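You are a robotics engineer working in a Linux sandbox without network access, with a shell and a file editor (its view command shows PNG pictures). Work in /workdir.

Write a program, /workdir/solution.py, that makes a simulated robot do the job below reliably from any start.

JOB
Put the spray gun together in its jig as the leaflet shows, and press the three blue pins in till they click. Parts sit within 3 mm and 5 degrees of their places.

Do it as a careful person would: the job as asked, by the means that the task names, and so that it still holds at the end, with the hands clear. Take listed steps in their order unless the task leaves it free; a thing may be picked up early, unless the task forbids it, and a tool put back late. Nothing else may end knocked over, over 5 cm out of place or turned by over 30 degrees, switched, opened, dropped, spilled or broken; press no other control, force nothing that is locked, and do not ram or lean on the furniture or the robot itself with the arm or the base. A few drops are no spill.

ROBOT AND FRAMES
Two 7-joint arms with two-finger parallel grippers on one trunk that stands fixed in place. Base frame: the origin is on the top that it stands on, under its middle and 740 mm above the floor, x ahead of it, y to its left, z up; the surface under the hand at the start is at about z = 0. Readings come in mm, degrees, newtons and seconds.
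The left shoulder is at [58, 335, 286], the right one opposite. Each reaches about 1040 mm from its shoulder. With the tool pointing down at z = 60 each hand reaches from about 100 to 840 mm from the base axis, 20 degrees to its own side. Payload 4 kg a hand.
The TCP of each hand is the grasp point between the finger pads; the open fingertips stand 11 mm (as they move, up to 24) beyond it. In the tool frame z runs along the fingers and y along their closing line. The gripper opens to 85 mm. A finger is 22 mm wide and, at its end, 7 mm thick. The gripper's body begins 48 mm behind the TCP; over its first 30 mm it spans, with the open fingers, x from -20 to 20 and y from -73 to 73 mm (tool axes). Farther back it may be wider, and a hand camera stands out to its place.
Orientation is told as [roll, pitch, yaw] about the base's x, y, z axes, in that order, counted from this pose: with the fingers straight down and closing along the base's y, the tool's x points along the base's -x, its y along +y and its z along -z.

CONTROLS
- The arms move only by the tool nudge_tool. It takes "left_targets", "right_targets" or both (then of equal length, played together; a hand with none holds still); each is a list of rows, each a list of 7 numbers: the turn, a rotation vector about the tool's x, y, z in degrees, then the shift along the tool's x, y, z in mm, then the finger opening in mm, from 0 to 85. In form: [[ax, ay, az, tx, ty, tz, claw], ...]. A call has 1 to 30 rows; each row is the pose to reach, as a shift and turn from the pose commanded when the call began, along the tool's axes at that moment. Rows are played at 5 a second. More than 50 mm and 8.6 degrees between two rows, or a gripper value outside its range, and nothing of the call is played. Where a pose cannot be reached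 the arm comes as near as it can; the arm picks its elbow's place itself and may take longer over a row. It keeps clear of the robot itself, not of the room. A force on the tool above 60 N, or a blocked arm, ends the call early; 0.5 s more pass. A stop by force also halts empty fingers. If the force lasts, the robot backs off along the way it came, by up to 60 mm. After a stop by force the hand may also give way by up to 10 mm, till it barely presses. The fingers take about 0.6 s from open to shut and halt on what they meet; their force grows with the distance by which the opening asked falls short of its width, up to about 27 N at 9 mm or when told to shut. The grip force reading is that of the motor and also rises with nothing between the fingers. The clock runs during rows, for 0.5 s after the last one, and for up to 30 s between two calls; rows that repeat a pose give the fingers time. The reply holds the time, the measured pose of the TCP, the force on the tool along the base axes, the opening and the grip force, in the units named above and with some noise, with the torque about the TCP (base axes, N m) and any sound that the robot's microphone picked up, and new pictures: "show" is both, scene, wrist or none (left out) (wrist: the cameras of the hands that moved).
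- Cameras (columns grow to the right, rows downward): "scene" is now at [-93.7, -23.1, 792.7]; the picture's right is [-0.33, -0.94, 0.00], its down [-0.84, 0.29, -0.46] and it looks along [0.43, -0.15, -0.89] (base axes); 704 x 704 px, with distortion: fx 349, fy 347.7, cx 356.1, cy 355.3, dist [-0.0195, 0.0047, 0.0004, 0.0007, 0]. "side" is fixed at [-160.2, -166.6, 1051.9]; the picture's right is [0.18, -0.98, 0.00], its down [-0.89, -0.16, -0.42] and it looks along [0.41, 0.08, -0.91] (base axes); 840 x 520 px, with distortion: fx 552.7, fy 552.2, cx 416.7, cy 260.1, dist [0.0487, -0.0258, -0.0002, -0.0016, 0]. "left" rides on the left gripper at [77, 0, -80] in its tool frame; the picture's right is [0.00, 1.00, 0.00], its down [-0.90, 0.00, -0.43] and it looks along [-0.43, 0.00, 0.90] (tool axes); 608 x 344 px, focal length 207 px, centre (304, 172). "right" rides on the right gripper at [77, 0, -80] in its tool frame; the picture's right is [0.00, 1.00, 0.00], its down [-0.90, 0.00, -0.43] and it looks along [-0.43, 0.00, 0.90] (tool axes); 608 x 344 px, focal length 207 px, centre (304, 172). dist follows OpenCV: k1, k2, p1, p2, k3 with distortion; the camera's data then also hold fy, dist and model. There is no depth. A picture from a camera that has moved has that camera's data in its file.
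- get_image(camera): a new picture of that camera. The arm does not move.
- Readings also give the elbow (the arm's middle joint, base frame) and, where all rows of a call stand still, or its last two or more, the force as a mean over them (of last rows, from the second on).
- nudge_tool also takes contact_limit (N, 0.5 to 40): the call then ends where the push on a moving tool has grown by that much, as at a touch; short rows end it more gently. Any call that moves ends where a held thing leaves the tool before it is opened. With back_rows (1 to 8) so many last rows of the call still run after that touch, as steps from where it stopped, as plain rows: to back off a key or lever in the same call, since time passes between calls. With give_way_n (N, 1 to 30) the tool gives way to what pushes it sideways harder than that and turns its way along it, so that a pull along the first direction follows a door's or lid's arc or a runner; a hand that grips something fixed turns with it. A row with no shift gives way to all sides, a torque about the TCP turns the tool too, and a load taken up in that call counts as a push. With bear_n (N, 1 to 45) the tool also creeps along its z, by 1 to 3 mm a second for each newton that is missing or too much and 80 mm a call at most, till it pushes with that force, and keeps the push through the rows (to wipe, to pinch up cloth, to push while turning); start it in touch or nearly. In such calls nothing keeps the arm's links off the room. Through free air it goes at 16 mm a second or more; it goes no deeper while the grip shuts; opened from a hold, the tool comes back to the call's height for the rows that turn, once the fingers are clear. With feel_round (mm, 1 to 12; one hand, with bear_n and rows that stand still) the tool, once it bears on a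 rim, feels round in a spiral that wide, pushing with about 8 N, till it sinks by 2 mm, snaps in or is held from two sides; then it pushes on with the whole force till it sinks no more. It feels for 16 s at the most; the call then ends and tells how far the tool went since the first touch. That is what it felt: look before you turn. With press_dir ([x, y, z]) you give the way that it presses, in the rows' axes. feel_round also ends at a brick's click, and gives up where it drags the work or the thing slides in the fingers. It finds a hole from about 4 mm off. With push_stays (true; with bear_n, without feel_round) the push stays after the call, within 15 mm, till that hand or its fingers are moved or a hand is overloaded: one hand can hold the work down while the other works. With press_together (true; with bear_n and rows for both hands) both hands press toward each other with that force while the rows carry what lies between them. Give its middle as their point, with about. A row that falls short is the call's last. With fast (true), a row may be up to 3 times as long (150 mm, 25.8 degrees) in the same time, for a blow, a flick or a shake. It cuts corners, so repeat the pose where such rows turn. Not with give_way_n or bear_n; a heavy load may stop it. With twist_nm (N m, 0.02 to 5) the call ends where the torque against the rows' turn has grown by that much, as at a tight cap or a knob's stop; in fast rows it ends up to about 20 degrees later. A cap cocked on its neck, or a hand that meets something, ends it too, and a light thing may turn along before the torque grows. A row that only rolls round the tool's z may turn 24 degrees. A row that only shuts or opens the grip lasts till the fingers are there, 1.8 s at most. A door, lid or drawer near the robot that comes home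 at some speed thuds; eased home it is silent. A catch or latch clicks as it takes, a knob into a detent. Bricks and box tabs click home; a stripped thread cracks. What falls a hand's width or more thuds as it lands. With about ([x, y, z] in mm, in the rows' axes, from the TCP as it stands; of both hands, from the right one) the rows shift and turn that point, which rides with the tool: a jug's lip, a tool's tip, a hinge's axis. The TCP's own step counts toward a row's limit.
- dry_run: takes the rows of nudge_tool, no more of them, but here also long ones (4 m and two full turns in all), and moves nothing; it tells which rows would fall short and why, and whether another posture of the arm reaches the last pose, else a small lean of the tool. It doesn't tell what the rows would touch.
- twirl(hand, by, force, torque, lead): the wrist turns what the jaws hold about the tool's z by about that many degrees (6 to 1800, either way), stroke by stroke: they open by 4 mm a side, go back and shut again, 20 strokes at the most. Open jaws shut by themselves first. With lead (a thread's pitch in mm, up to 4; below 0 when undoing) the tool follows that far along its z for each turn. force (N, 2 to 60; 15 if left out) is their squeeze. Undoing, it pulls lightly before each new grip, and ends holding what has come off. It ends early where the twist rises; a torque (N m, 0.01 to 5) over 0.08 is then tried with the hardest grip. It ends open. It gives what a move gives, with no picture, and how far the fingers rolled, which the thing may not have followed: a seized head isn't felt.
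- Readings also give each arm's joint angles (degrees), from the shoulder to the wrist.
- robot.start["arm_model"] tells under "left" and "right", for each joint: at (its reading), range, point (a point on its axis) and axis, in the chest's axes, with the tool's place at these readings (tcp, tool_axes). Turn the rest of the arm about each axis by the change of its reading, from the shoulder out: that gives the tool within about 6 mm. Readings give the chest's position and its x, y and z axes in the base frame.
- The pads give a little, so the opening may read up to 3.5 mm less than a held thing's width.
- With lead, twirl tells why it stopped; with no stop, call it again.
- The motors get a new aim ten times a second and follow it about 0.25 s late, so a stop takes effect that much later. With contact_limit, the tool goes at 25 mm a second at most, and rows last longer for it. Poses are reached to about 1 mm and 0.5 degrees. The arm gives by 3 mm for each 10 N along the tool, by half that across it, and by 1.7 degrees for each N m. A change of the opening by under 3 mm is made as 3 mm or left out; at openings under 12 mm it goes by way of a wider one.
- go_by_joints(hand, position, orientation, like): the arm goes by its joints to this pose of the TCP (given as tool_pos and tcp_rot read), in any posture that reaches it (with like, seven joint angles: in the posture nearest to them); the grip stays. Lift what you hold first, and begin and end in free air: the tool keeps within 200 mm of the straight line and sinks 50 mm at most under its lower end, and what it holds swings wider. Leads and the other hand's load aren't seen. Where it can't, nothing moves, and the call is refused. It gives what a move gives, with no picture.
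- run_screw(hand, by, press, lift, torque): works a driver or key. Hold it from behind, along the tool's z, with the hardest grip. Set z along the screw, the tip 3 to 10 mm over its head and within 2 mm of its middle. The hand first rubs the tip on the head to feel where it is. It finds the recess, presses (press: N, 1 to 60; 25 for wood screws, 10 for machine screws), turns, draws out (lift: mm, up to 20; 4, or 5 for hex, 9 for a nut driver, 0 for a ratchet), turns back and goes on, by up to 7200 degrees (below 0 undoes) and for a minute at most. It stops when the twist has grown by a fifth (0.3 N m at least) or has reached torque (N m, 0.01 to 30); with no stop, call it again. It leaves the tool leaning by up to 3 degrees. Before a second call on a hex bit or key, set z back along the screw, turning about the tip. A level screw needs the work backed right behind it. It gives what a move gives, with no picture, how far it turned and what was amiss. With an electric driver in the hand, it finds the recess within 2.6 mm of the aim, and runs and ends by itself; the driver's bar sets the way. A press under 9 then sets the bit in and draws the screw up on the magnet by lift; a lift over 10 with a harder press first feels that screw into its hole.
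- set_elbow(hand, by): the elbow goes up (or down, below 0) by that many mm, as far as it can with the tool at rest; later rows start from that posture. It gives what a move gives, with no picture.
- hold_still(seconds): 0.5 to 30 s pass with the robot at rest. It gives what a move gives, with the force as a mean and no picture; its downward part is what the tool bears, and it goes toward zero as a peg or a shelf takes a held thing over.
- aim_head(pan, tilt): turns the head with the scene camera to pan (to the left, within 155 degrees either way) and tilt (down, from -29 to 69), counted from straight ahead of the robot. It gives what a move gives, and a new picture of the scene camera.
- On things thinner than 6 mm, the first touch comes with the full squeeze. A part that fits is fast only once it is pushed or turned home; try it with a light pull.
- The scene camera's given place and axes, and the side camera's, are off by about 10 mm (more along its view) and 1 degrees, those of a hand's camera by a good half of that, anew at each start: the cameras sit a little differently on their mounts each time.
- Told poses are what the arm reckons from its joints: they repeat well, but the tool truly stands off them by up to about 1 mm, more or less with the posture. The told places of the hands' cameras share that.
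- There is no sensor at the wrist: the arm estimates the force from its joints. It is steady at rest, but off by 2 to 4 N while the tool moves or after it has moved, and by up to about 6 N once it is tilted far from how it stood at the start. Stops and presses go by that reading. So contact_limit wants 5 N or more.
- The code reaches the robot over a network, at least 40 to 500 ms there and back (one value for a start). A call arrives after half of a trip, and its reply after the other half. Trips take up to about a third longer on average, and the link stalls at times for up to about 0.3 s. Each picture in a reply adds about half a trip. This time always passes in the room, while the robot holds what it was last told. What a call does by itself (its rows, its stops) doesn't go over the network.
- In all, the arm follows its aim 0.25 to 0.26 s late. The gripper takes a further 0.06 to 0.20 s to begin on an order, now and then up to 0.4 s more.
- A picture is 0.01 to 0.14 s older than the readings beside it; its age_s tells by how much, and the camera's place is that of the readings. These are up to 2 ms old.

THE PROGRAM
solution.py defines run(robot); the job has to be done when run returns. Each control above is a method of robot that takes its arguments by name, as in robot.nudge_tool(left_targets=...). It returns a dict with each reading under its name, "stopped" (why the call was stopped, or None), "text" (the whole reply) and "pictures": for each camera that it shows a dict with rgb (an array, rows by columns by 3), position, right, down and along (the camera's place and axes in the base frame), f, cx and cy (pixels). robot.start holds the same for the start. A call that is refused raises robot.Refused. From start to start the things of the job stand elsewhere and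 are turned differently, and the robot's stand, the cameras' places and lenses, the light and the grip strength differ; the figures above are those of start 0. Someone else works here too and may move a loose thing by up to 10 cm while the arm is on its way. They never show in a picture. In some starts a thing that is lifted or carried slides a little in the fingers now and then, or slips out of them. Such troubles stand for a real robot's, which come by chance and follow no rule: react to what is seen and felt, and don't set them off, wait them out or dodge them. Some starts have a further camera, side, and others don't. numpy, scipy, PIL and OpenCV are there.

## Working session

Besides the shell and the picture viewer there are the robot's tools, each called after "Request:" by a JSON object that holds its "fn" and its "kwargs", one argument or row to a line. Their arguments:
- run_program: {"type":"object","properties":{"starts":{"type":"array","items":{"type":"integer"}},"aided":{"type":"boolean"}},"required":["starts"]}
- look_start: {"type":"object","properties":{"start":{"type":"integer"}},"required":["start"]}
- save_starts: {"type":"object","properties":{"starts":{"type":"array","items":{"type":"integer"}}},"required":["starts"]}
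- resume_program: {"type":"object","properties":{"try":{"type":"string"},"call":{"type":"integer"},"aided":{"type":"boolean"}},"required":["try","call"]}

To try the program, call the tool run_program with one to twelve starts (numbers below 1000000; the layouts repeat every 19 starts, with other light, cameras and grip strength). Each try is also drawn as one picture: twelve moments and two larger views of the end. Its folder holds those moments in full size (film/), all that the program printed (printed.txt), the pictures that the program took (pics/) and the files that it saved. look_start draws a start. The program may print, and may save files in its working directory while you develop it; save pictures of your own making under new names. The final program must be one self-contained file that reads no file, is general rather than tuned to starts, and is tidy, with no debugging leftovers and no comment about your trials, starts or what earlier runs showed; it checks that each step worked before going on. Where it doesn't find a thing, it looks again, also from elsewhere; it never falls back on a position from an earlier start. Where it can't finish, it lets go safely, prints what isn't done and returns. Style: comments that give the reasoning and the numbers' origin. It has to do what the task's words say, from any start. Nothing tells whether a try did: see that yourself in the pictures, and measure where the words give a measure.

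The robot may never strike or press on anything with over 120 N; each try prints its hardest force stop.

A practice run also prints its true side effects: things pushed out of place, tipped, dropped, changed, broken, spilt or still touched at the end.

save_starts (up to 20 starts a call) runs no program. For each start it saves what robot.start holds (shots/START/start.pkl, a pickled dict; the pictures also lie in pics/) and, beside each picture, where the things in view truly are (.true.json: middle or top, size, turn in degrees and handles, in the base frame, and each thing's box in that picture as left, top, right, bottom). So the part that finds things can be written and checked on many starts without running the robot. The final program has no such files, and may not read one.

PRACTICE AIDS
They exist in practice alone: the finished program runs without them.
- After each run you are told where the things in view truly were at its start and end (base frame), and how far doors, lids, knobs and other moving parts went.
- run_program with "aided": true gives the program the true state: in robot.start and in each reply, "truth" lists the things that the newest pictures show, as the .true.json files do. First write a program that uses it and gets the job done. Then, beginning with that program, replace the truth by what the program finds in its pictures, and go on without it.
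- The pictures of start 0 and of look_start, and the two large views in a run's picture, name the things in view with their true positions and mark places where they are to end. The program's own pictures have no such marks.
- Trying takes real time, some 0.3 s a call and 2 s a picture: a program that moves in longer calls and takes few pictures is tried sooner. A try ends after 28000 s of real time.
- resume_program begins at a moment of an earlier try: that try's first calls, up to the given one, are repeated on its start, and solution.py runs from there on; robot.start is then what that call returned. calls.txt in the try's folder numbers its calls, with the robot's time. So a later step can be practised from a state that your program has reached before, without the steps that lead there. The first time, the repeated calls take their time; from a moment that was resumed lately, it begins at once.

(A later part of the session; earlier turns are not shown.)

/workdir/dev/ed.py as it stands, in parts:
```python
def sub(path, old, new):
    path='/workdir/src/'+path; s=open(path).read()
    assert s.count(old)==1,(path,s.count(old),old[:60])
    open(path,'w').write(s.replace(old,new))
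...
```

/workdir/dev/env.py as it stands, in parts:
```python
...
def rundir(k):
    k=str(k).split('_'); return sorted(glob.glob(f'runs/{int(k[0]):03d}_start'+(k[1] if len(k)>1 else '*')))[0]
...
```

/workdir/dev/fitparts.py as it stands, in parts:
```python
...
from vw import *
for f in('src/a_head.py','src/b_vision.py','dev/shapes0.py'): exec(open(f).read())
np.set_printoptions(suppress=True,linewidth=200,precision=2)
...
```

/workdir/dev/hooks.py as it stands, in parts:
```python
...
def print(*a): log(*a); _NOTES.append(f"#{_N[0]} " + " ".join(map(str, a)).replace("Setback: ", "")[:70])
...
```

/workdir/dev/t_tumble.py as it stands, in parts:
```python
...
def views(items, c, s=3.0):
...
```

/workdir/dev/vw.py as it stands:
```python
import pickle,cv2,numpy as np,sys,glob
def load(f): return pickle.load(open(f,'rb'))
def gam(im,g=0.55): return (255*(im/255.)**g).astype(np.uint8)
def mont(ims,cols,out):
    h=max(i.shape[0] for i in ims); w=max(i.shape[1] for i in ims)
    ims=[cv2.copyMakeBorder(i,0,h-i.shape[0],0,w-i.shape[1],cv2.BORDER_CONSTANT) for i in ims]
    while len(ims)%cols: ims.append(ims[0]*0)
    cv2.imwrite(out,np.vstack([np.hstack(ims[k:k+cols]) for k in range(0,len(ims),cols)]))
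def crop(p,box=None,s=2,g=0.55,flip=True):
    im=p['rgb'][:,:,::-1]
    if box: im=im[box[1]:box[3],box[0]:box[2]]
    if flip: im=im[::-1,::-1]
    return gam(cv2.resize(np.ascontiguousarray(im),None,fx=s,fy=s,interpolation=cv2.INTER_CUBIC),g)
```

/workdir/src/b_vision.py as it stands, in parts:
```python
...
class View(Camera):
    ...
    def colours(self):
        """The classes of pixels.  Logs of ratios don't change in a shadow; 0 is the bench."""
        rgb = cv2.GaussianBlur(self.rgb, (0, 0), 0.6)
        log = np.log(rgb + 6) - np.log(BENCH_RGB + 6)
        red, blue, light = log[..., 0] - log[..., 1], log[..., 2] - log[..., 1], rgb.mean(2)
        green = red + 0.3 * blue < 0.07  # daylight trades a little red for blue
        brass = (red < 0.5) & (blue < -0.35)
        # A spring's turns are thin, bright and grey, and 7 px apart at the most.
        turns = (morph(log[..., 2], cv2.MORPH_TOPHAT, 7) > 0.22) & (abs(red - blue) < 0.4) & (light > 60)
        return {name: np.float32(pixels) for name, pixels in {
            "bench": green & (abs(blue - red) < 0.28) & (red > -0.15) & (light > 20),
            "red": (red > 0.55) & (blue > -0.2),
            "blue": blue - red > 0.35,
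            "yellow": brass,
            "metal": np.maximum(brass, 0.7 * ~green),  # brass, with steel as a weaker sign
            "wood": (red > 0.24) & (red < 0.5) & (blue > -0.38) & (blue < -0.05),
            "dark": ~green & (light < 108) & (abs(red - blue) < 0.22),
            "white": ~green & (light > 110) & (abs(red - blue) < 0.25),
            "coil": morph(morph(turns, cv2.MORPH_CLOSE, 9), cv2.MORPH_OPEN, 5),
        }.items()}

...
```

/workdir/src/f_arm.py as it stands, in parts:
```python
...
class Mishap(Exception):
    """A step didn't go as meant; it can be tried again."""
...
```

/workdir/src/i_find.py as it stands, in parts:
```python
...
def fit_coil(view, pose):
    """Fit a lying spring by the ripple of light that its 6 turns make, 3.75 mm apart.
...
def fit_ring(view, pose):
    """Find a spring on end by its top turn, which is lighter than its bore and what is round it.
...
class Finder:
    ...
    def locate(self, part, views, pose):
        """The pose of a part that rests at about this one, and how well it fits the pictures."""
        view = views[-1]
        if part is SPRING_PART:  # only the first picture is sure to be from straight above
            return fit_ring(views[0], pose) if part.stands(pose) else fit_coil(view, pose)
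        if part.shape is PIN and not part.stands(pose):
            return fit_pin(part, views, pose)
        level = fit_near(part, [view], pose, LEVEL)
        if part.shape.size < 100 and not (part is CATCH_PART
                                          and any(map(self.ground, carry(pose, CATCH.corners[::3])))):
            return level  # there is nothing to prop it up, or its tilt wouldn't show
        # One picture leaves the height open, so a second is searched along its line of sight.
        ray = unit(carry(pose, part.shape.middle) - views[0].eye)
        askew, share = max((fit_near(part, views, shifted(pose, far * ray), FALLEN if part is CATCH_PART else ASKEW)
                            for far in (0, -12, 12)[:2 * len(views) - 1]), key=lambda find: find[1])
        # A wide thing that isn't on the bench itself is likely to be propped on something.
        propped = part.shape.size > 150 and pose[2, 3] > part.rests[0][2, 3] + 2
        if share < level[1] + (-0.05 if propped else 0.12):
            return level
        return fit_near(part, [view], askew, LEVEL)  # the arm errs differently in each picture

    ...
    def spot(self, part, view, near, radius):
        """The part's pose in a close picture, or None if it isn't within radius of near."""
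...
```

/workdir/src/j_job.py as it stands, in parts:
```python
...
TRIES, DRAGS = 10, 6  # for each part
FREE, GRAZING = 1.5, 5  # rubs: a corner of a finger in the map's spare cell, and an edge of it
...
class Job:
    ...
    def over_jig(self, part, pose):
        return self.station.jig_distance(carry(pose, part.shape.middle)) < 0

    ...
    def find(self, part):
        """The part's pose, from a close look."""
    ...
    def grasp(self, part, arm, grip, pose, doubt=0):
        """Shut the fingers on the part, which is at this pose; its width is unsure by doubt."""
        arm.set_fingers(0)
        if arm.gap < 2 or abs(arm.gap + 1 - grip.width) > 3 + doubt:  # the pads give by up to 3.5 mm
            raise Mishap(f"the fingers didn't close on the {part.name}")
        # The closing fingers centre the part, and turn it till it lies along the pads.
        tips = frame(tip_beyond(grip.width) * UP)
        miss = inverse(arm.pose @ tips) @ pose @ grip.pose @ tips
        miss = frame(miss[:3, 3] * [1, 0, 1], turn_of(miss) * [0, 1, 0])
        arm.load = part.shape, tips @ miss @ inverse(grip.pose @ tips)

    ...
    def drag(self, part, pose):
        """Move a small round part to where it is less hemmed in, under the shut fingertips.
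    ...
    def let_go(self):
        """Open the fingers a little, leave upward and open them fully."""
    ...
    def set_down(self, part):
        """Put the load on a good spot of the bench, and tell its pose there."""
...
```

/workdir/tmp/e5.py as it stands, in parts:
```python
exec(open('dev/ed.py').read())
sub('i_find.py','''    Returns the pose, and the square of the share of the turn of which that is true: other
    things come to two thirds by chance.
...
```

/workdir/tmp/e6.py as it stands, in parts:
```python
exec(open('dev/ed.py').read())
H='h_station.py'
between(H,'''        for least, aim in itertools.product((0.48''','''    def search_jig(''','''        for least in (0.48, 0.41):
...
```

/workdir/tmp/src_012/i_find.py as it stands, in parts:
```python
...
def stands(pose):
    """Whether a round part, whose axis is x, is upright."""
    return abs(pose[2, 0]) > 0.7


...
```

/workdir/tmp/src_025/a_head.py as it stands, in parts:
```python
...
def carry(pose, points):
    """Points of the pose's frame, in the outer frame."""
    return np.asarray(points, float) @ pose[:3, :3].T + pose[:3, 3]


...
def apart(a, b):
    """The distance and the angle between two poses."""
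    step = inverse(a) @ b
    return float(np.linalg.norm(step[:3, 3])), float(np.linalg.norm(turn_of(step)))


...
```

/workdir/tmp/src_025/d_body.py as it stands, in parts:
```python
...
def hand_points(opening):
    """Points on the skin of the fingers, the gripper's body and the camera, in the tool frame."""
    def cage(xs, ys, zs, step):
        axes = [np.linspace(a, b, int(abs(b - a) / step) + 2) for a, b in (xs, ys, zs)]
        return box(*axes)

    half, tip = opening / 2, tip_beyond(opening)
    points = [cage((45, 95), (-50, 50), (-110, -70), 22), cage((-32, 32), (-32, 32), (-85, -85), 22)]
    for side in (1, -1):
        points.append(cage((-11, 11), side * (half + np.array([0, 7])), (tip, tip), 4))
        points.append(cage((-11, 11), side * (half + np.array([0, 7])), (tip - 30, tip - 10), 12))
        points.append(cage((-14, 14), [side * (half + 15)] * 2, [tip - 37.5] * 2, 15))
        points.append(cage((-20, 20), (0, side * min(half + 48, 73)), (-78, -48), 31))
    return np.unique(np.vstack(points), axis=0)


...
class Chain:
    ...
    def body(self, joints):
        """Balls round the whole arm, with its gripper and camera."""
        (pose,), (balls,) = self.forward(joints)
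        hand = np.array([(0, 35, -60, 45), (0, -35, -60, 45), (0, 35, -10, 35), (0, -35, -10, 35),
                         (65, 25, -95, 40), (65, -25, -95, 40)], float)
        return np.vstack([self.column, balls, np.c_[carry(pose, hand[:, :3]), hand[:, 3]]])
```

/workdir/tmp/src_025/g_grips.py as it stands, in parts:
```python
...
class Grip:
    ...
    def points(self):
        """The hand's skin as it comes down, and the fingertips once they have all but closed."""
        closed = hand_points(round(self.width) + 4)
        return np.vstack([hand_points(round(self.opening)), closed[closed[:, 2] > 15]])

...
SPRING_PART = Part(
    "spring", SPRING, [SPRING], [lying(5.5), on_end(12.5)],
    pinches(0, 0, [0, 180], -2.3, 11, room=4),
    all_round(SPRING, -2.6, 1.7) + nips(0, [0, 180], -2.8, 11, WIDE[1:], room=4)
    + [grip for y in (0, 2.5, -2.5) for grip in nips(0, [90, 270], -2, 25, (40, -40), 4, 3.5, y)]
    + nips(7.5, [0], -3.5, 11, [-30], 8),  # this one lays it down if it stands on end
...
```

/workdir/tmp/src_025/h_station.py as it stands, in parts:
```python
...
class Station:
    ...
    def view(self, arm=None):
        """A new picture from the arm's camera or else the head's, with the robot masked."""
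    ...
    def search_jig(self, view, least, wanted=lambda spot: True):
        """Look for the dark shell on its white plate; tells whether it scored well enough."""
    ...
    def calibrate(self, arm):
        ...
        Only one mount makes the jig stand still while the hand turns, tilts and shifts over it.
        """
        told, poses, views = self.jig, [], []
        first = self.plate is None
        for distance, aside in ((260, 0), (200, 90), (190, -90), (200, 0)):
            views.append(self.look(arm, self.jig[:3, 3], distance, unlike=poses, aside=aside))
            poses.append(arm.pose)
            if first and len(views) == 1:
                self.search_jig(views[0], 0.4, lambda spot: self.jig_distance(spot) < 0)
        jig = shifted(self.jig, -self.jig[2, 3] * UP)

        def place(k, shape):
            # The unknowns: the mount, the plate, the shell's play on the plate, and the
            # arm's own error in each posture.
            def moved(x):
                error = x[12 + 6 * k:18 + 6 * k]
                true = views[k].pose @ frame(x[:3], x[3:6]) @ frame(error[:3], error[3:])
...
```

```bash
cd /workdir && sed -n 301,560p src/j_job.py
```

```text
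        pose = giver.pose @ giver.load[1]
        cost, grip = best_grip(pose, station.room(taker, passing=True))
        if cost == np.inf:
            raise Mishap(f"the other hand can't get at the {part.name}")
        tool = pose @ grip.pose
        taker.set_fingers(30)
        taker.travel(tool @ back)
        try:
            if taker.nudge((tool, 30, 4), contact_limit=TOUCH):
                raise Mishap(f"the other hand met something on its way to the {part.name}")
            self.grasp(part, taker, grip, pose, 5)  # on its side, its hub can be taken for its tail
            self.arm, self.grip = taker, grip
        finally:
            # Whichever hand is left over lets go and backs away.
            idle = giver if self.arm is taker else taker
            idle.set_fingers(35)
            idle.load = None
            idle.nudge((idle.aim @ back, 35, 12))
        self.take_over(taker)

    # Putting.

    def bring(self, pose, rise):
        """Carry the load to at least rise mm over this pose."""
        arm = self.arm
        tool = pose @ inverse(arm.load[1])
        self.attempt = arm, tool
        arm.travel(shifted(tool, max(CARRY - carry(tool, arm.skin())[:, 2].min(), rise) * UP))

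    def lower(self, part, pose, engage, limit=TOUCH):
        """Lower the load to this pose, slowly where it engages."""
        end = pose @ inverse(self.arm.load[1])
        legs = (engage + 3, 6), (max(engage - 6, 2), 1.5), (1.5, 3), (-0.3, 1)  # height, mm a row
        self.arm.nudge(*[(shifted(end, rise * UP), 0, stride) for rise, stride in legs], contact_limit=limit)
        self.check_hold(part)

    def let_go(self):
        """Open the fingers a little, leave upward and open them fully."""
        arm = self.arm
        if arm.opening == 0:  # if they never shut, they may stand in a tight spot and would wedge
            arm.set_fingers(arm.gap + 6)
        arm.load = None
        arm.nudge((shifted(arm.aim, 26 * UP), arm.opening, 8), (hover(arm.aim), arm.opening, 12),
                  (hover(arm.aim), 85, 1))

    def set_down(self, part):
        """Put the load on a good spot of the bench, and tell its pose there."""
        target = self.stage(part)
        self.bring(target, 11)
        self.check_hold(part)
        self.lower(part, shifted(target, 0.5 * UP), 3)
        self.last[part] = target
        self.let_go()
        return target

    def insert(self, part, place):
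        """Put the load into its place, aiming by a picture that shows both."""
        arm, station = self.arm, self.station

        def is_down():
            self.check_hold(part)
            return (arm.pose @ arm.load[1] - station.jig @ place)[2, 3] < part.drop + part.snag

        # A cover that misses may turn what is under it, so that is seen to before each try.
        for _ in range(1 if part is COVER_PART else len(PROBES)):
            self.bring(station.jig @ place, part.engage + 8)
            self.check_hold(part)
            view = station.view(arm)
            if part is not SPRING_PART:  # that lies in the fingers' shadow
                self.see_load(part, view)
            if part is not COVER_PART:  # that hides the jig
                station.see_jig(view, view.mask(part.shape, arm.pose @ arm.load[1], 5))
            along, across = 2 * part.play * PROBES[self.misses[part] % len(PROBES)]
            closing = unit(arm.pose[:3, 1] * [1, 1, 0])
            aside = along * np.cross(closing, UP) + across * closing + part.drop * UP
            # A pin's point has to bend the arm into line as it runs down the funnel of its hole.
            self.lower(part, shifted(station.jig @ place, aside), part.engage, TOUCH * (1 + (part.shape is PIN)))
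            if part.shape is PIN and not is_down():
                arm.nudge((arm.aim, 0, 1), bear_n=9, feel_round=4, press_dir=(-arm.aim[2, :3]).tolist())
            if is_down():
                self.last[part], self.misses[part] = station.jig @ place, 0
                return self.let_go()
            self.misses[part] += 1
            self.lift(part)
        raise Mishap(f"the {part.name} doesn't go down to its place")

    def press(self, part):
        """Push a pin that stands in its hole home, with the shut fingertips."""
        station, options = self.station, []
        hole, tips = (station.jig @ part.places[0])[:2, 3], frame(-tip_beyond(0) * UP)
        for (arm, room), yaw, lean in itertools.product(self.rooms().items(), range(0, 360, 30), (0, 15, -15)):
            # Leaning tips rest on the rim of the head's top, 4.35 mm from its middle.
            home = tool_pose((*hole, HOME + 4.35 * abs(np.tan(np.radians(lean)))), yaw, lean) @ tips
            cost = sum(arm.cost(shifted(home, rise * UP), room, hand_points(0), TOP + 9) for rise in (-5, 40))
            options.append((cost + abs(lean) / 4 + 6 * (arm is not self.arm) + self.distaste(arm, home)
                            + apart(home, arm.pose)[1] / 100, arm, home))
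        _, arm, home = min(options, key=lambda option: option[0])
        self.take_over(arm)
        self.attempt = arm, home
        arm.travel(shifted(home, 40 * UP))
        arm.glide(shifted(home, 21 * UP), 0)
        for push in (22, 40):  # N; the arm gives by 0.3 mm for each
            arm.nudge((shifted(home, -(0.3 * push + 2) * UP), 0, 1.5), contact_limit=push)
            # A pin that hasn't clicked stands 7 mm higher; with none, the tips are on the cover.
            level = abs(arm.pose[2, 3] - home[2, 3]) < 2.2
            if level and station.reply["heard"]:
                break
        arm.nudge((shifted(home, 36 * UP), 0, 8), (shifted(home, 36 * UP), 85, 1))
        if not level:
            raise Mishap(f"{part.name} doesn't click in")

    # Checking.

    def sits(self, part, view):
        """Whether the picture shows the part well inside the 3 mm and 5 degrees allowed.

        For a pin it is enough that it stands in its hole.
        """
        station = self.station
        station.see_jig(view, view.mask(part.shape, station.jig @ part.places[0], 4))
        place = station.jig @ part.places[0]
        if part.shape is PIN:
            seen, share = fit_stub(view, place)
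            return share > 0.55 and apart(seen, place)[0] < 7
        if part is SPRING_PART:  # its fit strays by 2.5 mm and 4 degrees; its pocket holds it closer
            seen, share = fit_coil(view, place)
            return share > SURE and apart(seen, place)[0] < 4 and apart(seen, place)[1] < 10
        seen, share = fit_near(part, [view], place, ASKEW if part.shape.size > 150 else LEVEL)
        # A height shows less surely than a place, but what rides on a rib is 4.5 mm up.
        shift = carry(seen - place, [(0, 0, 0), part.shape.middle]) * [1, 1, 0.7]
        return share > SURE and np.linalg.norm(shift, axis=1).max() < 2.4 and apart(seen, place)[1] < 4

    def seems_in(self, part):
        """The same, from a picture taken for the purpose."""
        return self.sits(part, self.look_at(part.shape, self.station.jig @ part.places[0], self.arm))

    def review(self, tool):
        """See that the inner parts still sit right, and where the jig is, before the cover hides them.

        The hand looks from over its pose with the cover, where the arm has the same error.
        """
        station = self.station
        self.attempt = self.arm, tool
        view = station.view_from(self.arm, shifted(tool, 70 * UP))
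        for part in list(station.fitted):
            if not (self.sits(part, view) or self.seems_in(part)):
                del station.fitted[part]
                raise Mishap(f"the {part.name} has shifted")
        station.see_jig(view)

    # The steps.

    def fetch(self, part):
        """Take the part and put it in; it is first moved if it lies badly for that."""
        station, pose = self.station, self.find(part)
        for _ in range(7):
            ways = [way for way in self.options(part, pose) if way.cost < np.inf]
            # Fingers that close on a wall along with a small part would lift the shell.
            if part.shape.size < 30 and not part.stands(pose):
                rooms = self.rooms()
                rubs = [rooms[way.arm].rub(carry(way.grip.tool(pose), way.grip.points)) for way in ways]
                hemmed = min(rubs, default=np.inf) > FREE
                if hemmed and self.drags[part] < DRAGS and self.drag(part, pose):
                    pose = self.find(part)
                    continue
                ways = [way for way, rub in zip(ways, rubs) if rub <= (GRAZING if hemmed else FREE)]
            if not ways:
                raise Mishap(f"no hand can take the {part.name} as it lies")
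            _, arm, self.grip, place, planned = ways[0]
            other = next(other for other in station.arms if other is not arm)
            if self.grip in part.passing and other.mount is None:
                self.take_over(other)
            if part is COVER_PART and place is not None:
                self.take_over(arm)
                self.review(self.grip.tool(station.jig @ place))
            self.take_over(arm)
            pose, room = self.sight(part, planned), station.room(arm)
            if self.grip_cost(arm, pose, self.grip, room) > self.grip_cost(arm, planned, self.grip, room) + 3:
                continue  # another grip may suit it better
            self.pick(part, pose)
            if place is not None:
                return self.insert(part, place)
            if self.grip in part.passing:
                self.hand_over(part, other)
            target = self.set_down(part)
            pose = self.finder.spot(part, station.view(self.arm), carry(target, part.shape.middle), 60)
            if pose is None:
                raise Mishap(f"the {part.name} isn't where it was put down")
            self.last[part] = pose
        raise Mishap(f"the {part.name} can't be brought into a good grip")

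    def step(self, part):
        """One try at the leaflet's step for this part."""
        station, self.attempt = self.station, None
        if station.plate is None:
            station.survey()
            self.take_over(min(station.arms, key=lambda arm: np.linalg.norm(
                arm.chain.shoulder - station.jig[:3, 3])))
            next(self.finder.sightings(SPRING_PART, station.overviews), None)  # puts its block on the map
        # After a mishap over the jig, the part may be in its place all the same.
        if not (part in self.last and self.over_jig(part, self.last[part]) and self.seems_in(part)):
            self.fetch(part)
            self.grip = None
            if not self.sits(part, station.view(self.arm)):
                raise Mishap(f"the {part.name} doesn't seem to sit right")
        place = part.places[0]
        if part.shape is PIN:
            self.press(part)
            place = shifted(place, (HOME - place[2, 3]) * UP)
        station.fitted[part] = place

    def recover(self, part):
        """Bring the hand into free air, empty, and note where the part may be."""
        arm = self.arm
        if self.attempt:
            self.setbacks.append(self.attempt)
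        if self.holds():
            with contextlib.suppress(Mishap):
                self.set_down(part)
        self.grip = None
        if arm.load:  # a move ends where its load falls, so that lies about under the hand
            held = arm.pose @ arm.load[1]
            self.last[part] = part.lying_at(carry(held, part.shape.middle))
            if self.holds():  # with no better spot, it is lowered onto what is under it
                height = carry(held, part.shape.corners)[:, 2].min()
                arm.nudge((shifted(arm.aim, -height * UP), 0, max(2, height / 25)), contact_limit=TOUCH)
        if arm.load or arm.opening < 85:
            self.let_go()

    def assemble(self):
        """Take the steps in the leaflet's order, each till it works; gives the parts left over."""
        failures = collections.Counter()
        while True:
            left = [part for part in PARTS if part not in self.station.fitted]
            if not left or failures[left[0]] >= TRIES:
                return left
            try:
                self.step(left[0])
            except (Mishap, ArithmeticError, ValueError, cv2.error) as why:  # the others: a fit to nothing
                print(f"Setback: {why}.")
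                failures[left[0]] += getattr(why, "weight", 1)
                with contextlib.suppress(Mishap):
                    self.recover(left[0])


def run(robot):
    job = Job(Station(robot))
    left = job.assemble()
    if job.station.jig is not None:
        with contextlib.suppress(Mishap):
            job.station.park(job.arm)
    print("Not done: " + ", ".join(part.name for part in left) if left else "The spray gun is put together.")
```

```bash
cd /workdir && cp -r src tmp/src_028 && cat dev/ed.py dev/hooks.py dev/build.py dev/lg.py dev/show.py dev/res.py && cat dev/env.py
```

```text
def sub(path, old, new):
    path='/workdir/src/'+path; s=open(path).read()
    assert s.count(old)==1,(path,s.count(old),old[:60])
    open(path,'w').write(s.replace(old,new))
def between(path, a, b, new):
    """replace from the start of a up to (not including) b"""
    path='/workdir/src/'+path; s=open(path).read()
    assert s.count(a)==1,(path,s.count(a),a); i=s.index(a); j=len(s) if b is None else s.index(b,i+1)
    open(path,'w').write(s[:i]+new+s[j:])


# ---- development hooks ----
import pickle, time as _time, gzip as _gz, os as _os, builtins as _bi, traceback as _tb
np.set_printoptions(suppress=True, linewidth=220, precision=2)
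_N = [0]; _S = []; _TRUE = {}; _LOG = open('log.txt', 'w', buffering=1); _NOTES = []; _HELD = [None]
def log(*a): _bi.print(*a, file=_LOG)
def print(*a): log(*a); _NOTES.append(f"#{_N[0]} " + " ".join(map(str, a)).replace("Setback: ", "")[:70])
def P(pose): return f"({pose[0,3]:.1f},{pose[1,3]:.1f},{pose[2,3]:.1f}|{heading_and_lean(pose)[0]:.0f},{heading_and_lean(pose)[1][0]:.0f},{heading_and_lean(pose)[1][1]:.0f})"
def PP(pose): return f"({pose[0,3]:.1f},{pose[1,3]:.1f},{pose[2,3]:.1f}|{turn_of(pose).round(1)})"
def _name(x): return next((k for k, v in globals().items() if v is x), '?')
_OURS = ('safety catch', 'trigger', 'trigger spring', 'gun valve', 'gun cover', 'gun shell', 'parts block')
def _truth(r):
    seen = {}
    for t in r.get('truth') or []:
        seen.setdefault(t['name'], []).append((*t['centre'], t['yaw'], t.get('tilt', 0)))
    for name, now in seen.items():
        old = _TRUE.setdefault(name, list(now))
        for t in now:
            if not any(np.abs(np.subtract(t, o)).max() < 1.5 for o in old):
                if name in _OURS or name == 'push pin' or any(np.abs(np.subtract(t, o))[:3].max() < 60 for o in old) and name == 'leaflet':
                    log('      TRUTH', name, [int(a) for a in t])
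                if name in _OURS: old[:] = [t]
                else: old.append(t)
_call = Station.call
def _logged(self, control, **a):
    if not _S: _S.append(self); _truth(self.reply)
    try: r = _call(self, control, **a)
    except Mishap as e: log('   REFUSED', control, np.round(a.get('position', 0)), np.round(a.get('like', 0)), str(e)[:150]); raise
    _N[0] += 1
    side = a.get('hand') or next((k[:-8] for k in a if k.endswith('_targets')), None)
    if side:
        arm = next(x for x in self.arms if x.side == side)
        extra = f" q{arm.joints.round().astype(int).tolist()}".replace(', ', ',') if 'like' in a else f" gap {arm.gap:.1f} F{arm.reading('force').round(0).astype(int).tolist()}"
        if 'like' in a and np.abs(arm.joints - a['like']).max() > 25: extra += f" UNLIKE{np.round(a['like']).astype(int).tolist()}".replace(', ', ',')
        if 'feel_round' in a: extra += ' FEEL'
        stop = (r['stopped'] or ''); stop = 'TOUCH' if 'as much as was asked' in stop else stop[:90]
        if arm.load and r.get('truth'):
            mid = carry(arm.pose @ arm.load[1], arm.load[0].middle)
            t = min(r['truth'], key=lambda t: np.linalg.norm(t['centre'] - mid)); d = (t['centre'] - mid) @ arm.pose[:3, :3]
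            if np.linalg.norm(d) < 30: extra += f" off{d.round(1)}"
        log(f"  #{_N[0]} {r['time_s']:.0f}s {side[0]} {control[:2]} {P(arm.pose)}{extra}", stop, r['heard'] or '')
    _truth(r)
    return r
Station.call = _logged
_view = Station.view
def _viewed(self, arm=None):
    v = _view(self, arm); v.number = _N[0]
    name = arm.side if arm else 'scene'
    pickle.dump(dict(picture=self.reply['pictures'][name], pose=v.pose, gains=self.gains[name], hidden=v.hidden, tool=arm.pose if arm else None, gap=arm.gap if arm else None, load=arm.load[1] if arm and arm.load else None, jig=self.jig, plate=self.plate, mount=arm.mount if arm else None, truth=self.reply.get('truth'), fitted=[PARTS.index(p) for p in self.fitted]), open(f'v{_N[0]:03d}.pkl', 'wb'))
    return v
Station.view = _viewed
_fit = fit; _K = [0]; _F = []
def fit(targets, sigma, *a, **k):
    x, n, s = _fit(targets, sigma, *a, **k)
    names = [_name(t[1]) for t in targets]
    log(f"    fit v{getattr(targets[0][0], 'number', 0)}", '+'.join(names[:2]), x[:12].round(1), *[f'{b:.2f}/{a}' for a, b in zip(n, s)])
    _F.append([(getattr(t[0], 'number', 0), nm, t[2](x)) for t, nm in zip(targets, names)]); pickle.dump(_F, open('fits.pkl', 'wb'))
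    return x, n, s
_options = Job.options
def _opts(self, part, pose, above=0):
    r = _options(self, part, pose, above)
    log('    options', PP(pose), above, *[f"{w.arm.side[0]}{'F' if w.place is None else 'D'}{[*part.grips, *part.ferry, *part.passing].index(w.grip)}:{w.cost:.1f}" for w in r[:4]], f"rub {self.station.room(r[0].arm).rub(carry(r[0].grip.tool(r[0].pose), r[0].grip.points)):.1f}")
    return r
Job.options = _opts
_blob = fit_stub
def fit_stub(view, pose):
    p, s = _blob(view, pose); log(f"    blob v{view.number}", PP(p), 'moved', (p - pose)[:2, 3].round(1), round(float(s), 2))
    _F.append([(view.number, 'STUB', p)]); pickle.dump(_F, open('fits.pkl', 'wb'))
    return p, s
_ring = fit_ring
def fit_ring(view, pose):
    p, s = _ring(view, pose); s > 0.3 and log(f"    blob v{view.number} ring", PP(p), 'moved', (p - pose)[:2, 3].round(1), round(float(s), 2))
    return p, s
_coil = fit_coil
def fit_coil(view, pose):
    p, s = _coil(view, pose); log(f"    blob v{view.number} coil", PP(p), 'moved', (p - pose)[:2, 3].round(1), round(float(s), 2))
    _F.append([(view.number, 'SPRING', p)]); pickle.dump(_F, open('fits.pkl', 'wb'))
    return p, s
_drag = Job.drag
def _dragged(self, part, pose):
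    r = _drag(self, part, pose); print('DRAG' if r else 'NODRAG', part.name); log('    dragged from', PP(pose), 'to', PP(self.last[part])); return r
Job.drag = _dragged
_sits = Job.sits
def _sat(self, part, view):
    r = _sits(self, part, view); log('    sits', part.name, r); return r
Job.sits = _sat
_travel = Arm.travel
def _trav(self, goal):
    st = self.station
    def dump(name): pickle.dump(d, _gz.open(name, 'wb', 1))
    d = dict(side=self.side, goal=goal, jig=st.jig, reply={k: v for k, v in st.reply.items() if k not in ('pictures', 'text', 'truth')}, heights=np.float16(st.room(self) and st.heights), load=self.load and self.load[1], shape=self.load and _name(self.load[0])); n = _N[0]
    try: _travel(self, goal)
    except Mishap as e: log('   TRAVEL FAILED', n, P(goal), e); dump(f'x{n:03d}.pkl.gz'); raise
    dump(f't{n:03d}.pkl.gz')
Arm.travel = _trav

class _Saver(pickle.Pickler):
    def persistent_id(self, x):
        if isinstance(x, Part): return ('part', PARTS.index(x))
        if isinstance(x, Grip): return next(('grip', i, [*p.grips, *p.ferry, *p.passing].index(x)) for i, p in enumerate(PARTS) if x in [*p.grips, *p.ferry, *p.passing])
        if isinstance(x, Shape) or (isinstance(x, type) and globals().get(x.__name__) is x):
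            if _name(x) != '?': return ('name', _name(x))
        if _S and x is _S[0].robot: return ('robot', 0)
class _Loader(pickle.Unpickler):
    def persistent_load(self, k): return PARTS[k[1]] if k[0] == 'part' else [*PARTS[k[1]].grips, *PARTS[k[1]].ferry, *PARTS[k[1]].passing][k[2]] if k[0] == 'grip' else globals()[k[1]] if k[0] == 'name' else self.robot
def checkpoint(job, part):
    for v in job.station.overviews: v.__dict__.pop('colours', None)
    if _S:
        with _gz.open(f'ck{_N[0]}.pkl.gz', 'wb', 1) as f: _Saver(f).dump((job, _N[0]))
    log(f'===== {part.name} at call {_N[0]}')
def restore(robot, path):
    L = _Loader(_gz.open(path)); L.robot = robot; job, _N[0] = L.load(); _S.append(job.station)
    return job
_step = Job.step
def _stepped(self, part):
    checkpoint(self, part)
    try: return _step(self, part)
    except Mishap: raise
    except Exception: log(_tb.format_exc()); raise
Job.step = _stepped
_run = run
def run(robot):
    try: _run(robot)
    finally:
        _bi.print(' | '.join(_NOTES)[-1200:], f"[{_S[0].reply['time_s']:.0f}s]")
_lower = Job.lower
def _lowered(self, part, pose, *a, **k):
    _lower(self, part, pose, *a, **k); r = (self.arm.pose @ self.arm.load[1] - pose)[2, 3]; log(f'    lower {part.name} short {r:.1f}'); return r
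Job.lower = _lowered
import glob,sys
parts=[open(f).read() for f in sorted(glob.glob('/workdir/src/*.py'))]
parts+=[open(f).read() for f in sys.argv[1:]]
open('/workdir/solution.py','w').write(''.join(parts)); compile(''.join(parts),'solution.py','exec')
# lg.py RUN from to [min share]: compact log between two call numbers
import sys,re,glob
k=sys.argv[1].split('_'); run=sorted(glob.glob(f'/workdir/runs/{int(k[0]):03d}_start'+(k[1] if len(k)>1 else '*')))[0]
a,b=int(sys.argv[2]),int(sys.argv[3]); least=float(sys.argv[4]) if len(sys.argv)>4 else 0.42; n=0
for l in open(run+'/log.txt'):
    m=re.match(r'\s+#(\d+) ',l)
    if m: n=int(m[1])
    m=re.match(r'\s+(fit|blob) v(\d+)',l)
    if m: n=int(m[2])
    if a<=n<=b:
        if l.startswith('    fit') and ('PLATE' in l or float(l.split()[-1].split('/')[0])<least): continue
        print(re.sub(r'\s+',' ',l.strip()).replace('-0,','0,').replace('-0)','0)')[:140])
# show.py RUN  vN[:scale] ... : pictures with the last fit of each shape drawn in; "c" suffix crops
exec(open('dev/env.py').read())
run=rundir(sys.argv[1]); fits=load(run+"/fits.pkl"); ims=[]
for a in sys.argv[2:]:
    c=a.endswith('c'); a=a.rstrip('c'); n,s=(a.split(':')+['1.5'])[:2]; n=int(n); v=getview(run,n); items={}
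    for F in fits:
        for k,name,pose in F:
            if k==n and name in globals() and not(c and name in('SHELL','PLATE','GUN')): items[name]=(globals()[name],pose)
    if items: im=draw(v,list(items.values()),float(s),pad=25,whole=not c)
    else: im=gam(cv2.resize(np.uint8(np.clip(v.rgb[...,::-1],0,255)),None,fx=float(s),fy=float(s),interpolation=cv2.INTER_CUBIC),.6)
    if not c:
        cs,_=cv2.findContours(cv2.resize(v.hidden,im.shape[1::-1],interpolation=cv2.INTER_NEAREST),cv2.RETR_LIST,cv2.CHAIN_APPROX_SIMPLE); cv2.drawContours(im,cs,-1,(0,140,255),1)
    if v.d['tool'] is not None: im=np.ascontiguousarray(im[::-1,::-1])
    cv2.putText(im,str(n),(4,16),0,.6,(0,0,255),2); ims.append(im)
mont(ims,max(1,min(len(ims),1900//max(i.shape[1] for i in ims))),'tmp/a.png')

def run(robot):
    job = restore(robot, '/workdir/runs/022_start35/ck56.pkl.gz'); job.station.heights = None
    left = job.assemble()
    _bi.print(' | '.join(_NOTES)[-1200:], [p.name for p in left], f"[{_S[0].reply['time_s']:.0f}s]")
import os,sys,glob,json,time; sys.path.insert(0,'dev')
from vw import *
for _f in sorted(glob.glob('src/*.py')): exec(compile(open(_f).read(),_f,'exec'))
np.set_printoptions(suppress=True,linewidth=220,precision=2)
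_b=load('tmp/bundle.pkl'); M0=frame(_b['mean'][:3],_b['mean'][3:])
D3='runs/003_start0/';D5='runs/005_start0/'
def draw(view,items,s=4,pad=12,g=.6,whole=False):
    pts=[view.project(carry(p,outline(view,sh,p,1.5)[0])) for sh,p in items]; A=np.vstack(pts)
    if not len(A): return np.zeros((10,10,3),np.uint8)
    lo=np.maximum(A.min(0)-pad,0).astype(int); hi=np.minimum(A.max(0)+pad,view.size).astype(int)
    if whole: lo,hi=np.array([0,0]),view.size
    im=gam(cv2.resize(np.uint8(np.clip(view.rgb[lo[1]:hi[1],lo[0]:hi[0],::-1],0,255)),None,fx=s,fy=s,interpolation=cv2.INTER_CUBIC),g)
    for P,c in zip(pts,[(255,0,255),(0,255,255),(255,255,0),(0,255,0),(0,0,255)]*3):
        for u in (P-lo+.5)*s-.5: cv2.circle(im,(int(round(u[0])),int(round(u[1]))),1 if s>3.5 else 0,c,-1)
    return im
def true_pose(t):
    n=t['name']; c=t['centre']; P=flat(c[0],c[1],t['yaw'])
    off={'safety catch':(7.4,-12.7,0,0),'trigger':(1.2,52,0,0),'gun valve':(60.4,84.7,0,9.5),'push pin':(-13.4,0,0,6),'trigger spring':(0,0,0,25.5)}.get(n,(0,0,0,0))
    return P@flat(*off)
NAMES={'safety catch':CATCH,'trigger':TRIGGER,'gun valve':VALVE,'push pin':PIN,'gun cover':COVER,'gun shell':SHELL,'parts block':BLOCK}
def getview(run,n):
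    d=load(f'{run}/v{n:03d}.pkl'); v=View(d['picture'],d['pose'],d['gains']); v.number=n; v.hidden=d['hidden']; v.d=d; return v
def rundir(k):
    k=str(k).split('_'); return sorted(glob.glob(f'runs/{int(k[0]):03d}_start'+(k[1] if len(k)>1 else '*')))[0]
import gzip,pickle,collections
def gett(run,n): return pickle.load(gzip.open(f'{run}/t{n:03d}.pkl.gz'))
def mapim(h,s=1):
    im=cv2.applyColorMap(np.uint8(np.clip(np.sqrt(np.float32(h)/300)*255,0,255)),cv2.COLORMAP_TURBO); im[h==0]=(40,40,40)
    im=np.ascontiguousarray(im[::-1,::-1])
    for x in range(0,1000,200):
        for y in range(-800,801,200):
            r,c=cells(np.array([x,y,0.])); cv2.drawMarker(im,(int(859-c),int(659-r)),(255,255,255),cv2.MARKER_CROSS,5 if x or y else 15)
    return im[100:620]
```

```bash
cd /workdir && python3 - <<'E'
exec(open('dev/ed.py').read())
sub('b_vision.py','(light < 108)','(light < 100)')
sub('h_station.py','self.search_jig(views[0], 0.4, lambda','self.search_jig(views[0], 0.2, lambda')
sub('i_find.py','''        if part is SPRING_PART:  # only the first picture is sure to be from straight above
            return fit_ring(views[0], pose) if part.stands(pose) else fit_coil(view, pose)
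''','''        if part is SPRING_PART:  # only the first picture is from straight above, as its fits want
            if part.stands(pose):
                return fit_ring(views[0], pose)
            seen, share = fit_coil(view, pose)
            return (seen, share) if len(views) == 1 else (pose, share * (apart(seen, pose)[0] < 6))
''')
sub('j_job.py','''            target = self.set_down(part)
            pose = self.finder.spot(part, station.view(self.arm), carry(target, part.shape.middle), 60)
            if pose is None:
                raise Mishap(f"the {part.name} isn't where it was put down")
            self.last[part] = pose
''','''            self.set_down(part)
            pose = self.find(part)
''')
sub('j_job.py','''        """Put the load on a good spot of the bench, and tell its pose there."""''','''        """Put the load on a good spot of the bench."""''')
sub('j_job.py','''        self.last[part] = target
        self.let_go()
        return target
''','''        self.last[part] = target
        self.let_go()
''')
sub('d_body.py','''        points.append(cage((-14, 14), [side * (half + 15)] * 2, [tip - 37.5] * 2, 15))
        points.append(cage((-20, 20), (0, side * min(half + 48, 73)), (-78, -48), 31))
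''','''        knuckle, body = np.array([14, half + 15, tip - 37.5]), np.array([20, min(half + 48, 73), -48])
        points += [cage((-x, x), [side * y] * 2, [z] * 2, 15) for x, y, z in np.linspace(knuckle, body, 4)]
        points.append(cage((-20, 20), (0, side * body[1]), (-78, -48), 31))
''')
sub('j_job.py','''                hemmed = min(rubs, default=np.inf) > FREE
                if hemmed and self.drags[part] < DRAGS and self.drag(part, pose):
                    pose = self.find(part)
                    continue
                ways = [way for way, rub in zip(ways, rubs) if rub <= (GRAZING if hemmed else FREE)]
''','''                least = min(rubs, default=np.inf)
                hemmed = least > (FREE if self.over_jig(part, pose) else GRAZING)
                if hemmed and self.drags[part] < DRAGS and self.drag(part, pose):
                    pose = self.find(part)
                    continue
                ways = [way for way, rub in zip(ways, rubs) if rub <= (GRAZING if least > FREE else FREE)]
''')
sub('j_job.py','''        if arm.gap < 2 or abs(arm.gap + 1 - grip.width) > 3 + doubt:  # the pads give by up to 3.5 mm
''','''        # The pads give by up to 3.5 mm.  A small part that is taken aslant turns to a lesser width.
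        least = 2 if part.shape.size < 30 and grip in part.ferry else max(grip.width - 4 - doubt, 2)
        if not least < arm.gap < grip.width + 2 + doubt:
''')
E
python3 dev/lg.py 28_48 105 122; echo ------; python3 dev/lg.py 28_52 174 186
```

```text
#105 356s l go (383.3,-167.0,154.1|60,0,25) q[54,42,16,81,-42,60,100]
#107 367s l go (331.8,-106.3,94.7|180,0,25) q[100,44,45,104,-12,32,-58]
#109 373s l go (437.4,-139.9,90.8|-60,0,-5) q[65,49,27,76,-26,56,-153]
#111 389s l go (395.7,-179.5,94.8|30,0,25) q[39,58,-14,60,-14,70,109]
#114 395s l go (482.6,-81.9,64.5|120,0,25) q[50,42,16,102,-59,22,72]
fit v115 PIN [ 0.1 0.2 -0. -0.3 -1.4] 1.00/37
fit v115 PIN [-0.2 0.3 -0. -0. 0. 0.1] 0.79/19
options (492.3,-99.7,6.4|[ 2.3 3.7 -64.7]) 0 lD0:6.6 lD1:6.7 rD1:15.0 rD0:15.6 rub 0.1
#116 402s l go (451.0,-20.3,83.0|117,0,46) q[51,43,32,130,-126,54,150]
#117 404s l go (562.8,10.0,92.2|115,0,56) q[31,50,26,116,-117,64,152]
TRUTH leaflet [639, -198, 133, -93, 0]
#119 407s l go (451.1,-19.3,82.0|115,0,56) q[50,54,38,134,-131,78,158]
#120 409s l go (481.9,-77.7,60.6|115,0,56) q[55,57,37,124,-136,71,150]
fit v118 PIN+PIN [ 0.4 -1.3 0.3 -0.3 -5. ] 0.88/26 0.85/33
fit v121 PIN [ 0.2 -0.7 -0. -0.1 -0. ] 0.91/33
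#122 415s l nu (488.4,-91.1,26.4|115,1,60) gap 25.7 F[-1, 2, 9]
------
#174 474s r nu (378.0,-260.9,62.8|90,0,0) gap 0.0 F[0, 1, 2] TOUCH snap
TRUTH push pin [378, -261, 25, -94, 0]
#175 476s r nu (377.9,-260.4,98.1|90,0,0) gap 85.3 F[1, 1, -1]
===== pin 3 at call 175
options (569.6,33.3,5.8|[ -0. -0. -157.5]) 120 rD0:inf rD1:inf lD0:inf lD1:inf rub 6.3
#176 482s r go (392.0,-60.7,76.4|109,0,16) q[68,41,30,102,-7,48,-109]
#177 484s r go (460.8,18.1,68.0|116,0,22) q[59,51,12,78,12,61,-121]
#178 485s r go (539.7,58.1,63.6|120,0,25) q[51,62,2,55,23,74,-119]
fit v179 PIN [ 0.1 0. -0. 0. -0.4] 1.00/36
fit v179 PIN [ 0.4 0.2 0. -0. -0. 0.1] 0.84/19
options (574.7,34.3,6.5|[ 7.2 1.1 -161.8]) 0 rF70:23.0 lF70:25.5 rF73:53.3 lF73:56.0 rub 0.1
#180 497s r go (560.4,34.4,69.5|-57,0,-1) q[30,56,-14,64,15,62,78]
fit v181 PIN [ 0.3 -0.8 0. 2.8 -0.6] 0.92/36
options (574.8,33.9,6.5|[ 6.9 1.3 -159.1]) 0 rF73:61.6 lF73:64.4 rD0:inf rD1:inf rub 10.3
#182 501s r go (569.9,35.9,76.1|246,0,0) q[35,55,-2,61,2,64,29]
TRUTH leaflet [554, -226, 133, -84, 0]
#183 502s r nu (569.9,36.6,76.2|246,0,0) gap 0.0 F[0, 0, 0]
#184 507s r nu (569.6,37.8,35.4|246,0,0) gap 0.0 F[-2, 1, 7]
TRUTH push pin [561, 31, 6, 105, 90]
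#185 509s r nu (566.3,48.1,35.2|246,0,0) gap 0.0 F[0, 0, 6]
TRUTH push pin [559, 36, 6, 108, 90]
#186 512s r nu (565.6,47.4,76.3|246,0,0) gap 85.3 F[1, 1, 1]
DRAG pin 3
dragged from (574.8,33.9,6.5|[ 6.9 1.3 -159.1]) to (572.7,39.5,6.5|[ -0. -0. -159.2])
options (572.7,39.5,6.5|[ -0. -0. -159.2]) 120 rF67:21.8 rF70:23.4 rF63:24.2 lF67:24.3 rub 0.0
```

```bash
cd /workdir && grep -n "TRUTH leaflet" runs/02[5-8]*/log.txt | head -20; python3 - <<'E'
exec(open('dev/env.py').read())
for k,ns in (('28_48',(115,118)),('28_52',(181,))):
    run=rundir(k)
    print(os.listdir(run)[:0], [f for f in os.listdir(run) if not f.endswith('.pkl') and not f.endswith('.gz')])
    for f in sorted(glob.glob(run+'/v*.pkl')):
        d=load(f)
        L=[(t['centre'],t['yaw'],t.get('size')) for t in (d['truth'] or []) if t['name']=='leaflet']
        if L: print(k,f[-7:-4],L)
E
```

```text
runs/028_start48/log.txt:232:      TRUTH leaflet [639, -198, 133, -93, 0]
runs/028_start52/log.txt:353:      TRUTH leaflet [554, -226, 133, -84, 0]
runs/028_start52/log.txt:380:      TRUTH leaflet [543, -231, 133, -81, 0]
[] ['log.txt', 'film', 'calls.txt', 'solution.py', 'printed.txt', 'pics', 'film.png']
28_48 002 [([629.0, -200.0, 133.0], -90.0, [420.0, 193.0, 265.0])]
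28_48 005 [([629.0, -200.0, 133.0], -90.0, [420.0, 193.0, 265.0])]
28_48 007 [([629.0, -200.0, 133.0], -90.0, [420.0, 193.0, 265.0])]
28_48 009 [([629.0, -200.0, 133.0], -90.0, [420.0, 193.0, 265.0])]
28_48 013 [([629.0, -200.0, 133.0], -90.0, [420.0, 193.0, 265.0])]
28_48 015 [([629.0, -200.0, 133.0], -90.0, [420.0, 193.0, 265.0])]
28_48 016 [([629.0, -200.0, 133.0], -90.0, [420.0, 193.0, 265.0])]
28_48 027 [([629.0, -200.0, 133.0], -90.0, [420.0, 193.0, 265.0])]
28_48 031 [([629.0, -200.0, 133.0], -90.0, [420.0, 193.0, 265.0])]
28_48 041 [([629.0, -200.0, 133.0], -90.0, [420.0, 193.0, 265.0])]
28_48 045 [([629.0, -200.0, 133.0], -90.0, [420.0, 193.0, 265.0])]
28_48 049 [([629.0, -200.0, 133.0], -90.0, [420.0, 193.0, 265.0])]
28_48 055 [([629.0, -200.0, 133.0], -90.0, [420.0, 193.0, 265.0])]
28_48 059 [([629.0, -200.0, 133.0], -90.0, [420.0, 193.0, 265.0])]
28_48 061 [([629.0, -200.0, 133.0], -90.0, [420.0, 193.0, 265.0])]
28_48 063 [([629.0, -200.0, 133.0], -90.0, [420.0, 193.0, 265.0])]
28_48 072 [([629.0, -200.0, 133.0], -90.0, [420.0, 193.0, 265.0])]
28_48 074 [([629.0, -200.0, 133.0], -90.0, [420.0, 193.0, 265.0])]
28_48 076 [([629.0, -200.0, 133.0], -90.0, [420.0, 193.0, 265.0])]
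28_48 078 [([629.0, -200.0, 133.0], -90.0, [420.0, 193.0, 265.0])]
28_48 083 [([629.0, -200.0, 133.0], -90.0, [420.0, 193.0, 265.0])]
28_48 087 [([629.0, -200.0, 133.0], -90.0, [420.0, 193.0, 265.0])]
28_48 090 [([629.0, -200.0, 133.0], -90.0, [420.0, 193.0, 265.0])]
28_48 094 [([629.0, -200.0, 133.0], -90.0, [420.0, 193.0, 265.0])]
28_48 096 [([629.0, -200.0, 133.0], -90.0, [420.0, 193.0, 265.0])]
28_48 106 [([629.0, -200.0, 133.0], -90.0, [420.0, 193.0, 265.0])]
28_48 108 [([629.0, -200.0, 133.0], -90.0, [420.0, 193.0, 265.0])]
28_48 110 [([629.0, -200.0, 133.0], -90.0, [420.0, 193.0, 265.0])]
28_48 112 [([629.0, -200.0, 133.0], -90.0, [420.0, 193.0, 265.0])]
28_48 113 [([629.0, -200.0, 133.0], -90.0, [420.0, 193.0, 265.0])]
28_48 115 [([629.0, -200.0, 133.0], -90.0, [420.0, 193.0, 265.0])]
28_48 118 [([639.0, -198.0, 133.0], -93.0, [420.0, 193.0, 265.0])]
28_48 121 [([639.0, -198.0, 133.0], -93.0, [420.0, 193.0, 265.0])]
28_48 129 [([639.0, -198.0, 133.0], -93.0, [420.0, 193.0, 265.0])]
28_48 131 [([639.0, -198.0, 133.0], -93.0, [420.0, 193.0, 265.0])]
28_48 133 [([639.0, -198.0, 133.0], -93.0, [420.0, 193.0, 265.0])]
28_48 139 [([639.0, -198.0, 133.0], -93.0, [420.0, 193.0, 265.0])]
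28_48 144 [([639.0, -198.0, 133.0], -93.0, [420.0, 193.0, 265.0])]
28_48 164 [([639.0, -198.0, 133.0], -93.0, [420.0, 193.0, 265.0])]
28_48 168 [([639.0, -198.0, 133.0], -93.0, [420.0, 193.0, 265.0])]
28_48 185 [([639.0, -198.0, 133.0], -93.0, [420.0, 193.0, 265.0])]
28_48 189 [([639.0, -198.0, 133.0], -93.0, [420.0, 193.0, 265.0])]
[] ['log.txt', 'film', 'calls.txt', 'solution.py', 'printed.txt', 'pics', 'film.png']
28_52 002 [([563.0, -228.0, 133.0], -86.0, [420.0, 193.0, 265.0]), ([579.0, 570.0, 133.0], -90.0, [420.0, 193.0, 265.0])]
28_52 006 [([563.0, -228.0, 133.0], -86.0, [420.0, 193.0, 265.0])]
28_52 008 [([563.0, -228.0, 133.0], -86.0, [420.0, 193.0, 265.0])]
28_52 010 [([563.0, -228.0, 133.0], -86.0, [420.0, 193.0, 265.0])]
28_52 014 [([563.0, -228.0, 133.0], -86.0, [420.0, 193.0, 265.0])]
28_52 016 [([563.0, -228.0, 133.0], -86.0, [420.0, 193.0, 265.0])]
28_52 017 [([563.0, -228.0, 133.0], -86.0, [420.0, 193.0, 265.0])]
28_52 023 [([563.0, -228.0, 133.0], -86.0, [420.0, 193.0, 265.0])]
28_52 025 [([563.0, -228.0, 133.0], -86.0, [420.0, 193.0, 265.0])]
28_52 027 [([563.0, -228.0, 133.0], -86.0, [420.0, 193.0, 265.0])]
28_52 030 [([563.0, -228.0, 133.0], -86.0, [420.0, 193.0, 265.0])]
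28_52 031 [([563.0, -228.0, 133.0], -86.0, [420.0, 193.0, 265.0])]
28_52 043 [([563.0, -228.0, 133.0], -86.0, [420.0, 193.0, 265.0])]
28_52 047 [([563.0, -228.0, 133.0], -86.0, [420.0, 193.0, 265.0])]
28_52 057 [([563.0, -228.0, 133.0], -86.0, [420.0, 193.0, 265.0])]
28_52 061 [([563.0, -228.0, 133.0], -86.0, [420.0, 193.0, 265.0])]
28_52 073 [([563.0, -228.0, 133.0], -86.0, [420.0, 193.0, 265.0])]
28_52 077 [([563.0, -228.0, 133.0], -86.0, [420.0, 193.0, 265.0])]
28_52 081 [([563.0, -228.0, 133.0], -86.0, [420.0, 193.0, 265.0])]
28_52 085 [([563.0, -228.0, 133.0], -86.0, [420.0, 193.0, 265.0])]
28_52 089 [([563.0, -228.0, 133.0], -86.0, [420.0, 193.0, 265.0])]
28_52 093 [([563.0, -228.0, 133.0], -86.0, [420.0, 193.0, 265.0])]
28_52 097 [([563.0, -228.0, 133.0], -86.0, [420.0, 193.0, 265.0])]
28_52 102 [([563.0, -228.0, 133.0], -86.0, [420.0, 193.0, 265.0])]
28_52 106 [([563.0, -228.0, 133.0], -86.0, [420.0, 193.0, 265.0])]
28_52 112 [([563.0, -228.0, 133.0], -86.0, [420.0, 193.0, 265.0])]
28_52 115 [([563.0, -228.0, 133.0], -86.0, [420.0, 193.0, 265.0])]
28_52 117 [([563.0, -228.0, 133.0], -86.0, [420.0, 193.0, 265.0])]
28_52 125 [([563.0, -228.0, 133.0], -86.0, [420.0, 193.0, 265.0])]
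28_52 129 [([563.0, -228.0, 133.0], -86.0, [420.0, 193.0, 265.0])]
28_52 143 [([563.0, -228.0, 133.0], -86.0, [420.0, 193.0, 265.0])]
28_52 147 [([563.0, -228.0, 133.0], -86.0, [420.0, 193.0, 265.0])]
28_52 167 [([563.0, -228.0, 133.0], -86.0, [420.0, 193.0, 265.0])]
28_52 171 [([563.0, -228.0, 133.0], -86.0, [420.0, 193.0, 265.0])]
28_52 179 [([563.0, -228.0, 133.0], -86.0, [420.0, 193.0, 265.0])]
28_52 181 [([563.0, -228.0, 133.0], -86.0, [420.0, 193.0, 265.0])]
28_52 189 [([554.0, -226.0, 133.0], -84.0, [420.0, 193.0, 265.0])]
28_52 192 [([554.0, -226.0, 133.0], -84.0, [420.0, 193.0, 265.0])]
28_52 194 [([554.0, -226.0, 133.0], -84.0, [420.0, 193.0, 265.0])]
28_52 203 [([543.0, -231.0, 133.0], -81.0, [420.0, 193.0, 265.0])]
28_52 209 [([543.0, -231.0, 133.0], -81.0, [420.0, 193.0, 265.0])]
28_52 217 [([543.0, -231.0, 133.0], -81.0, [420.0, 193.0, 265.0])]
28_52 221 [([543.0, -231.0, 133.0], -81.0, [420.0, 193.0, 265.0])]
```

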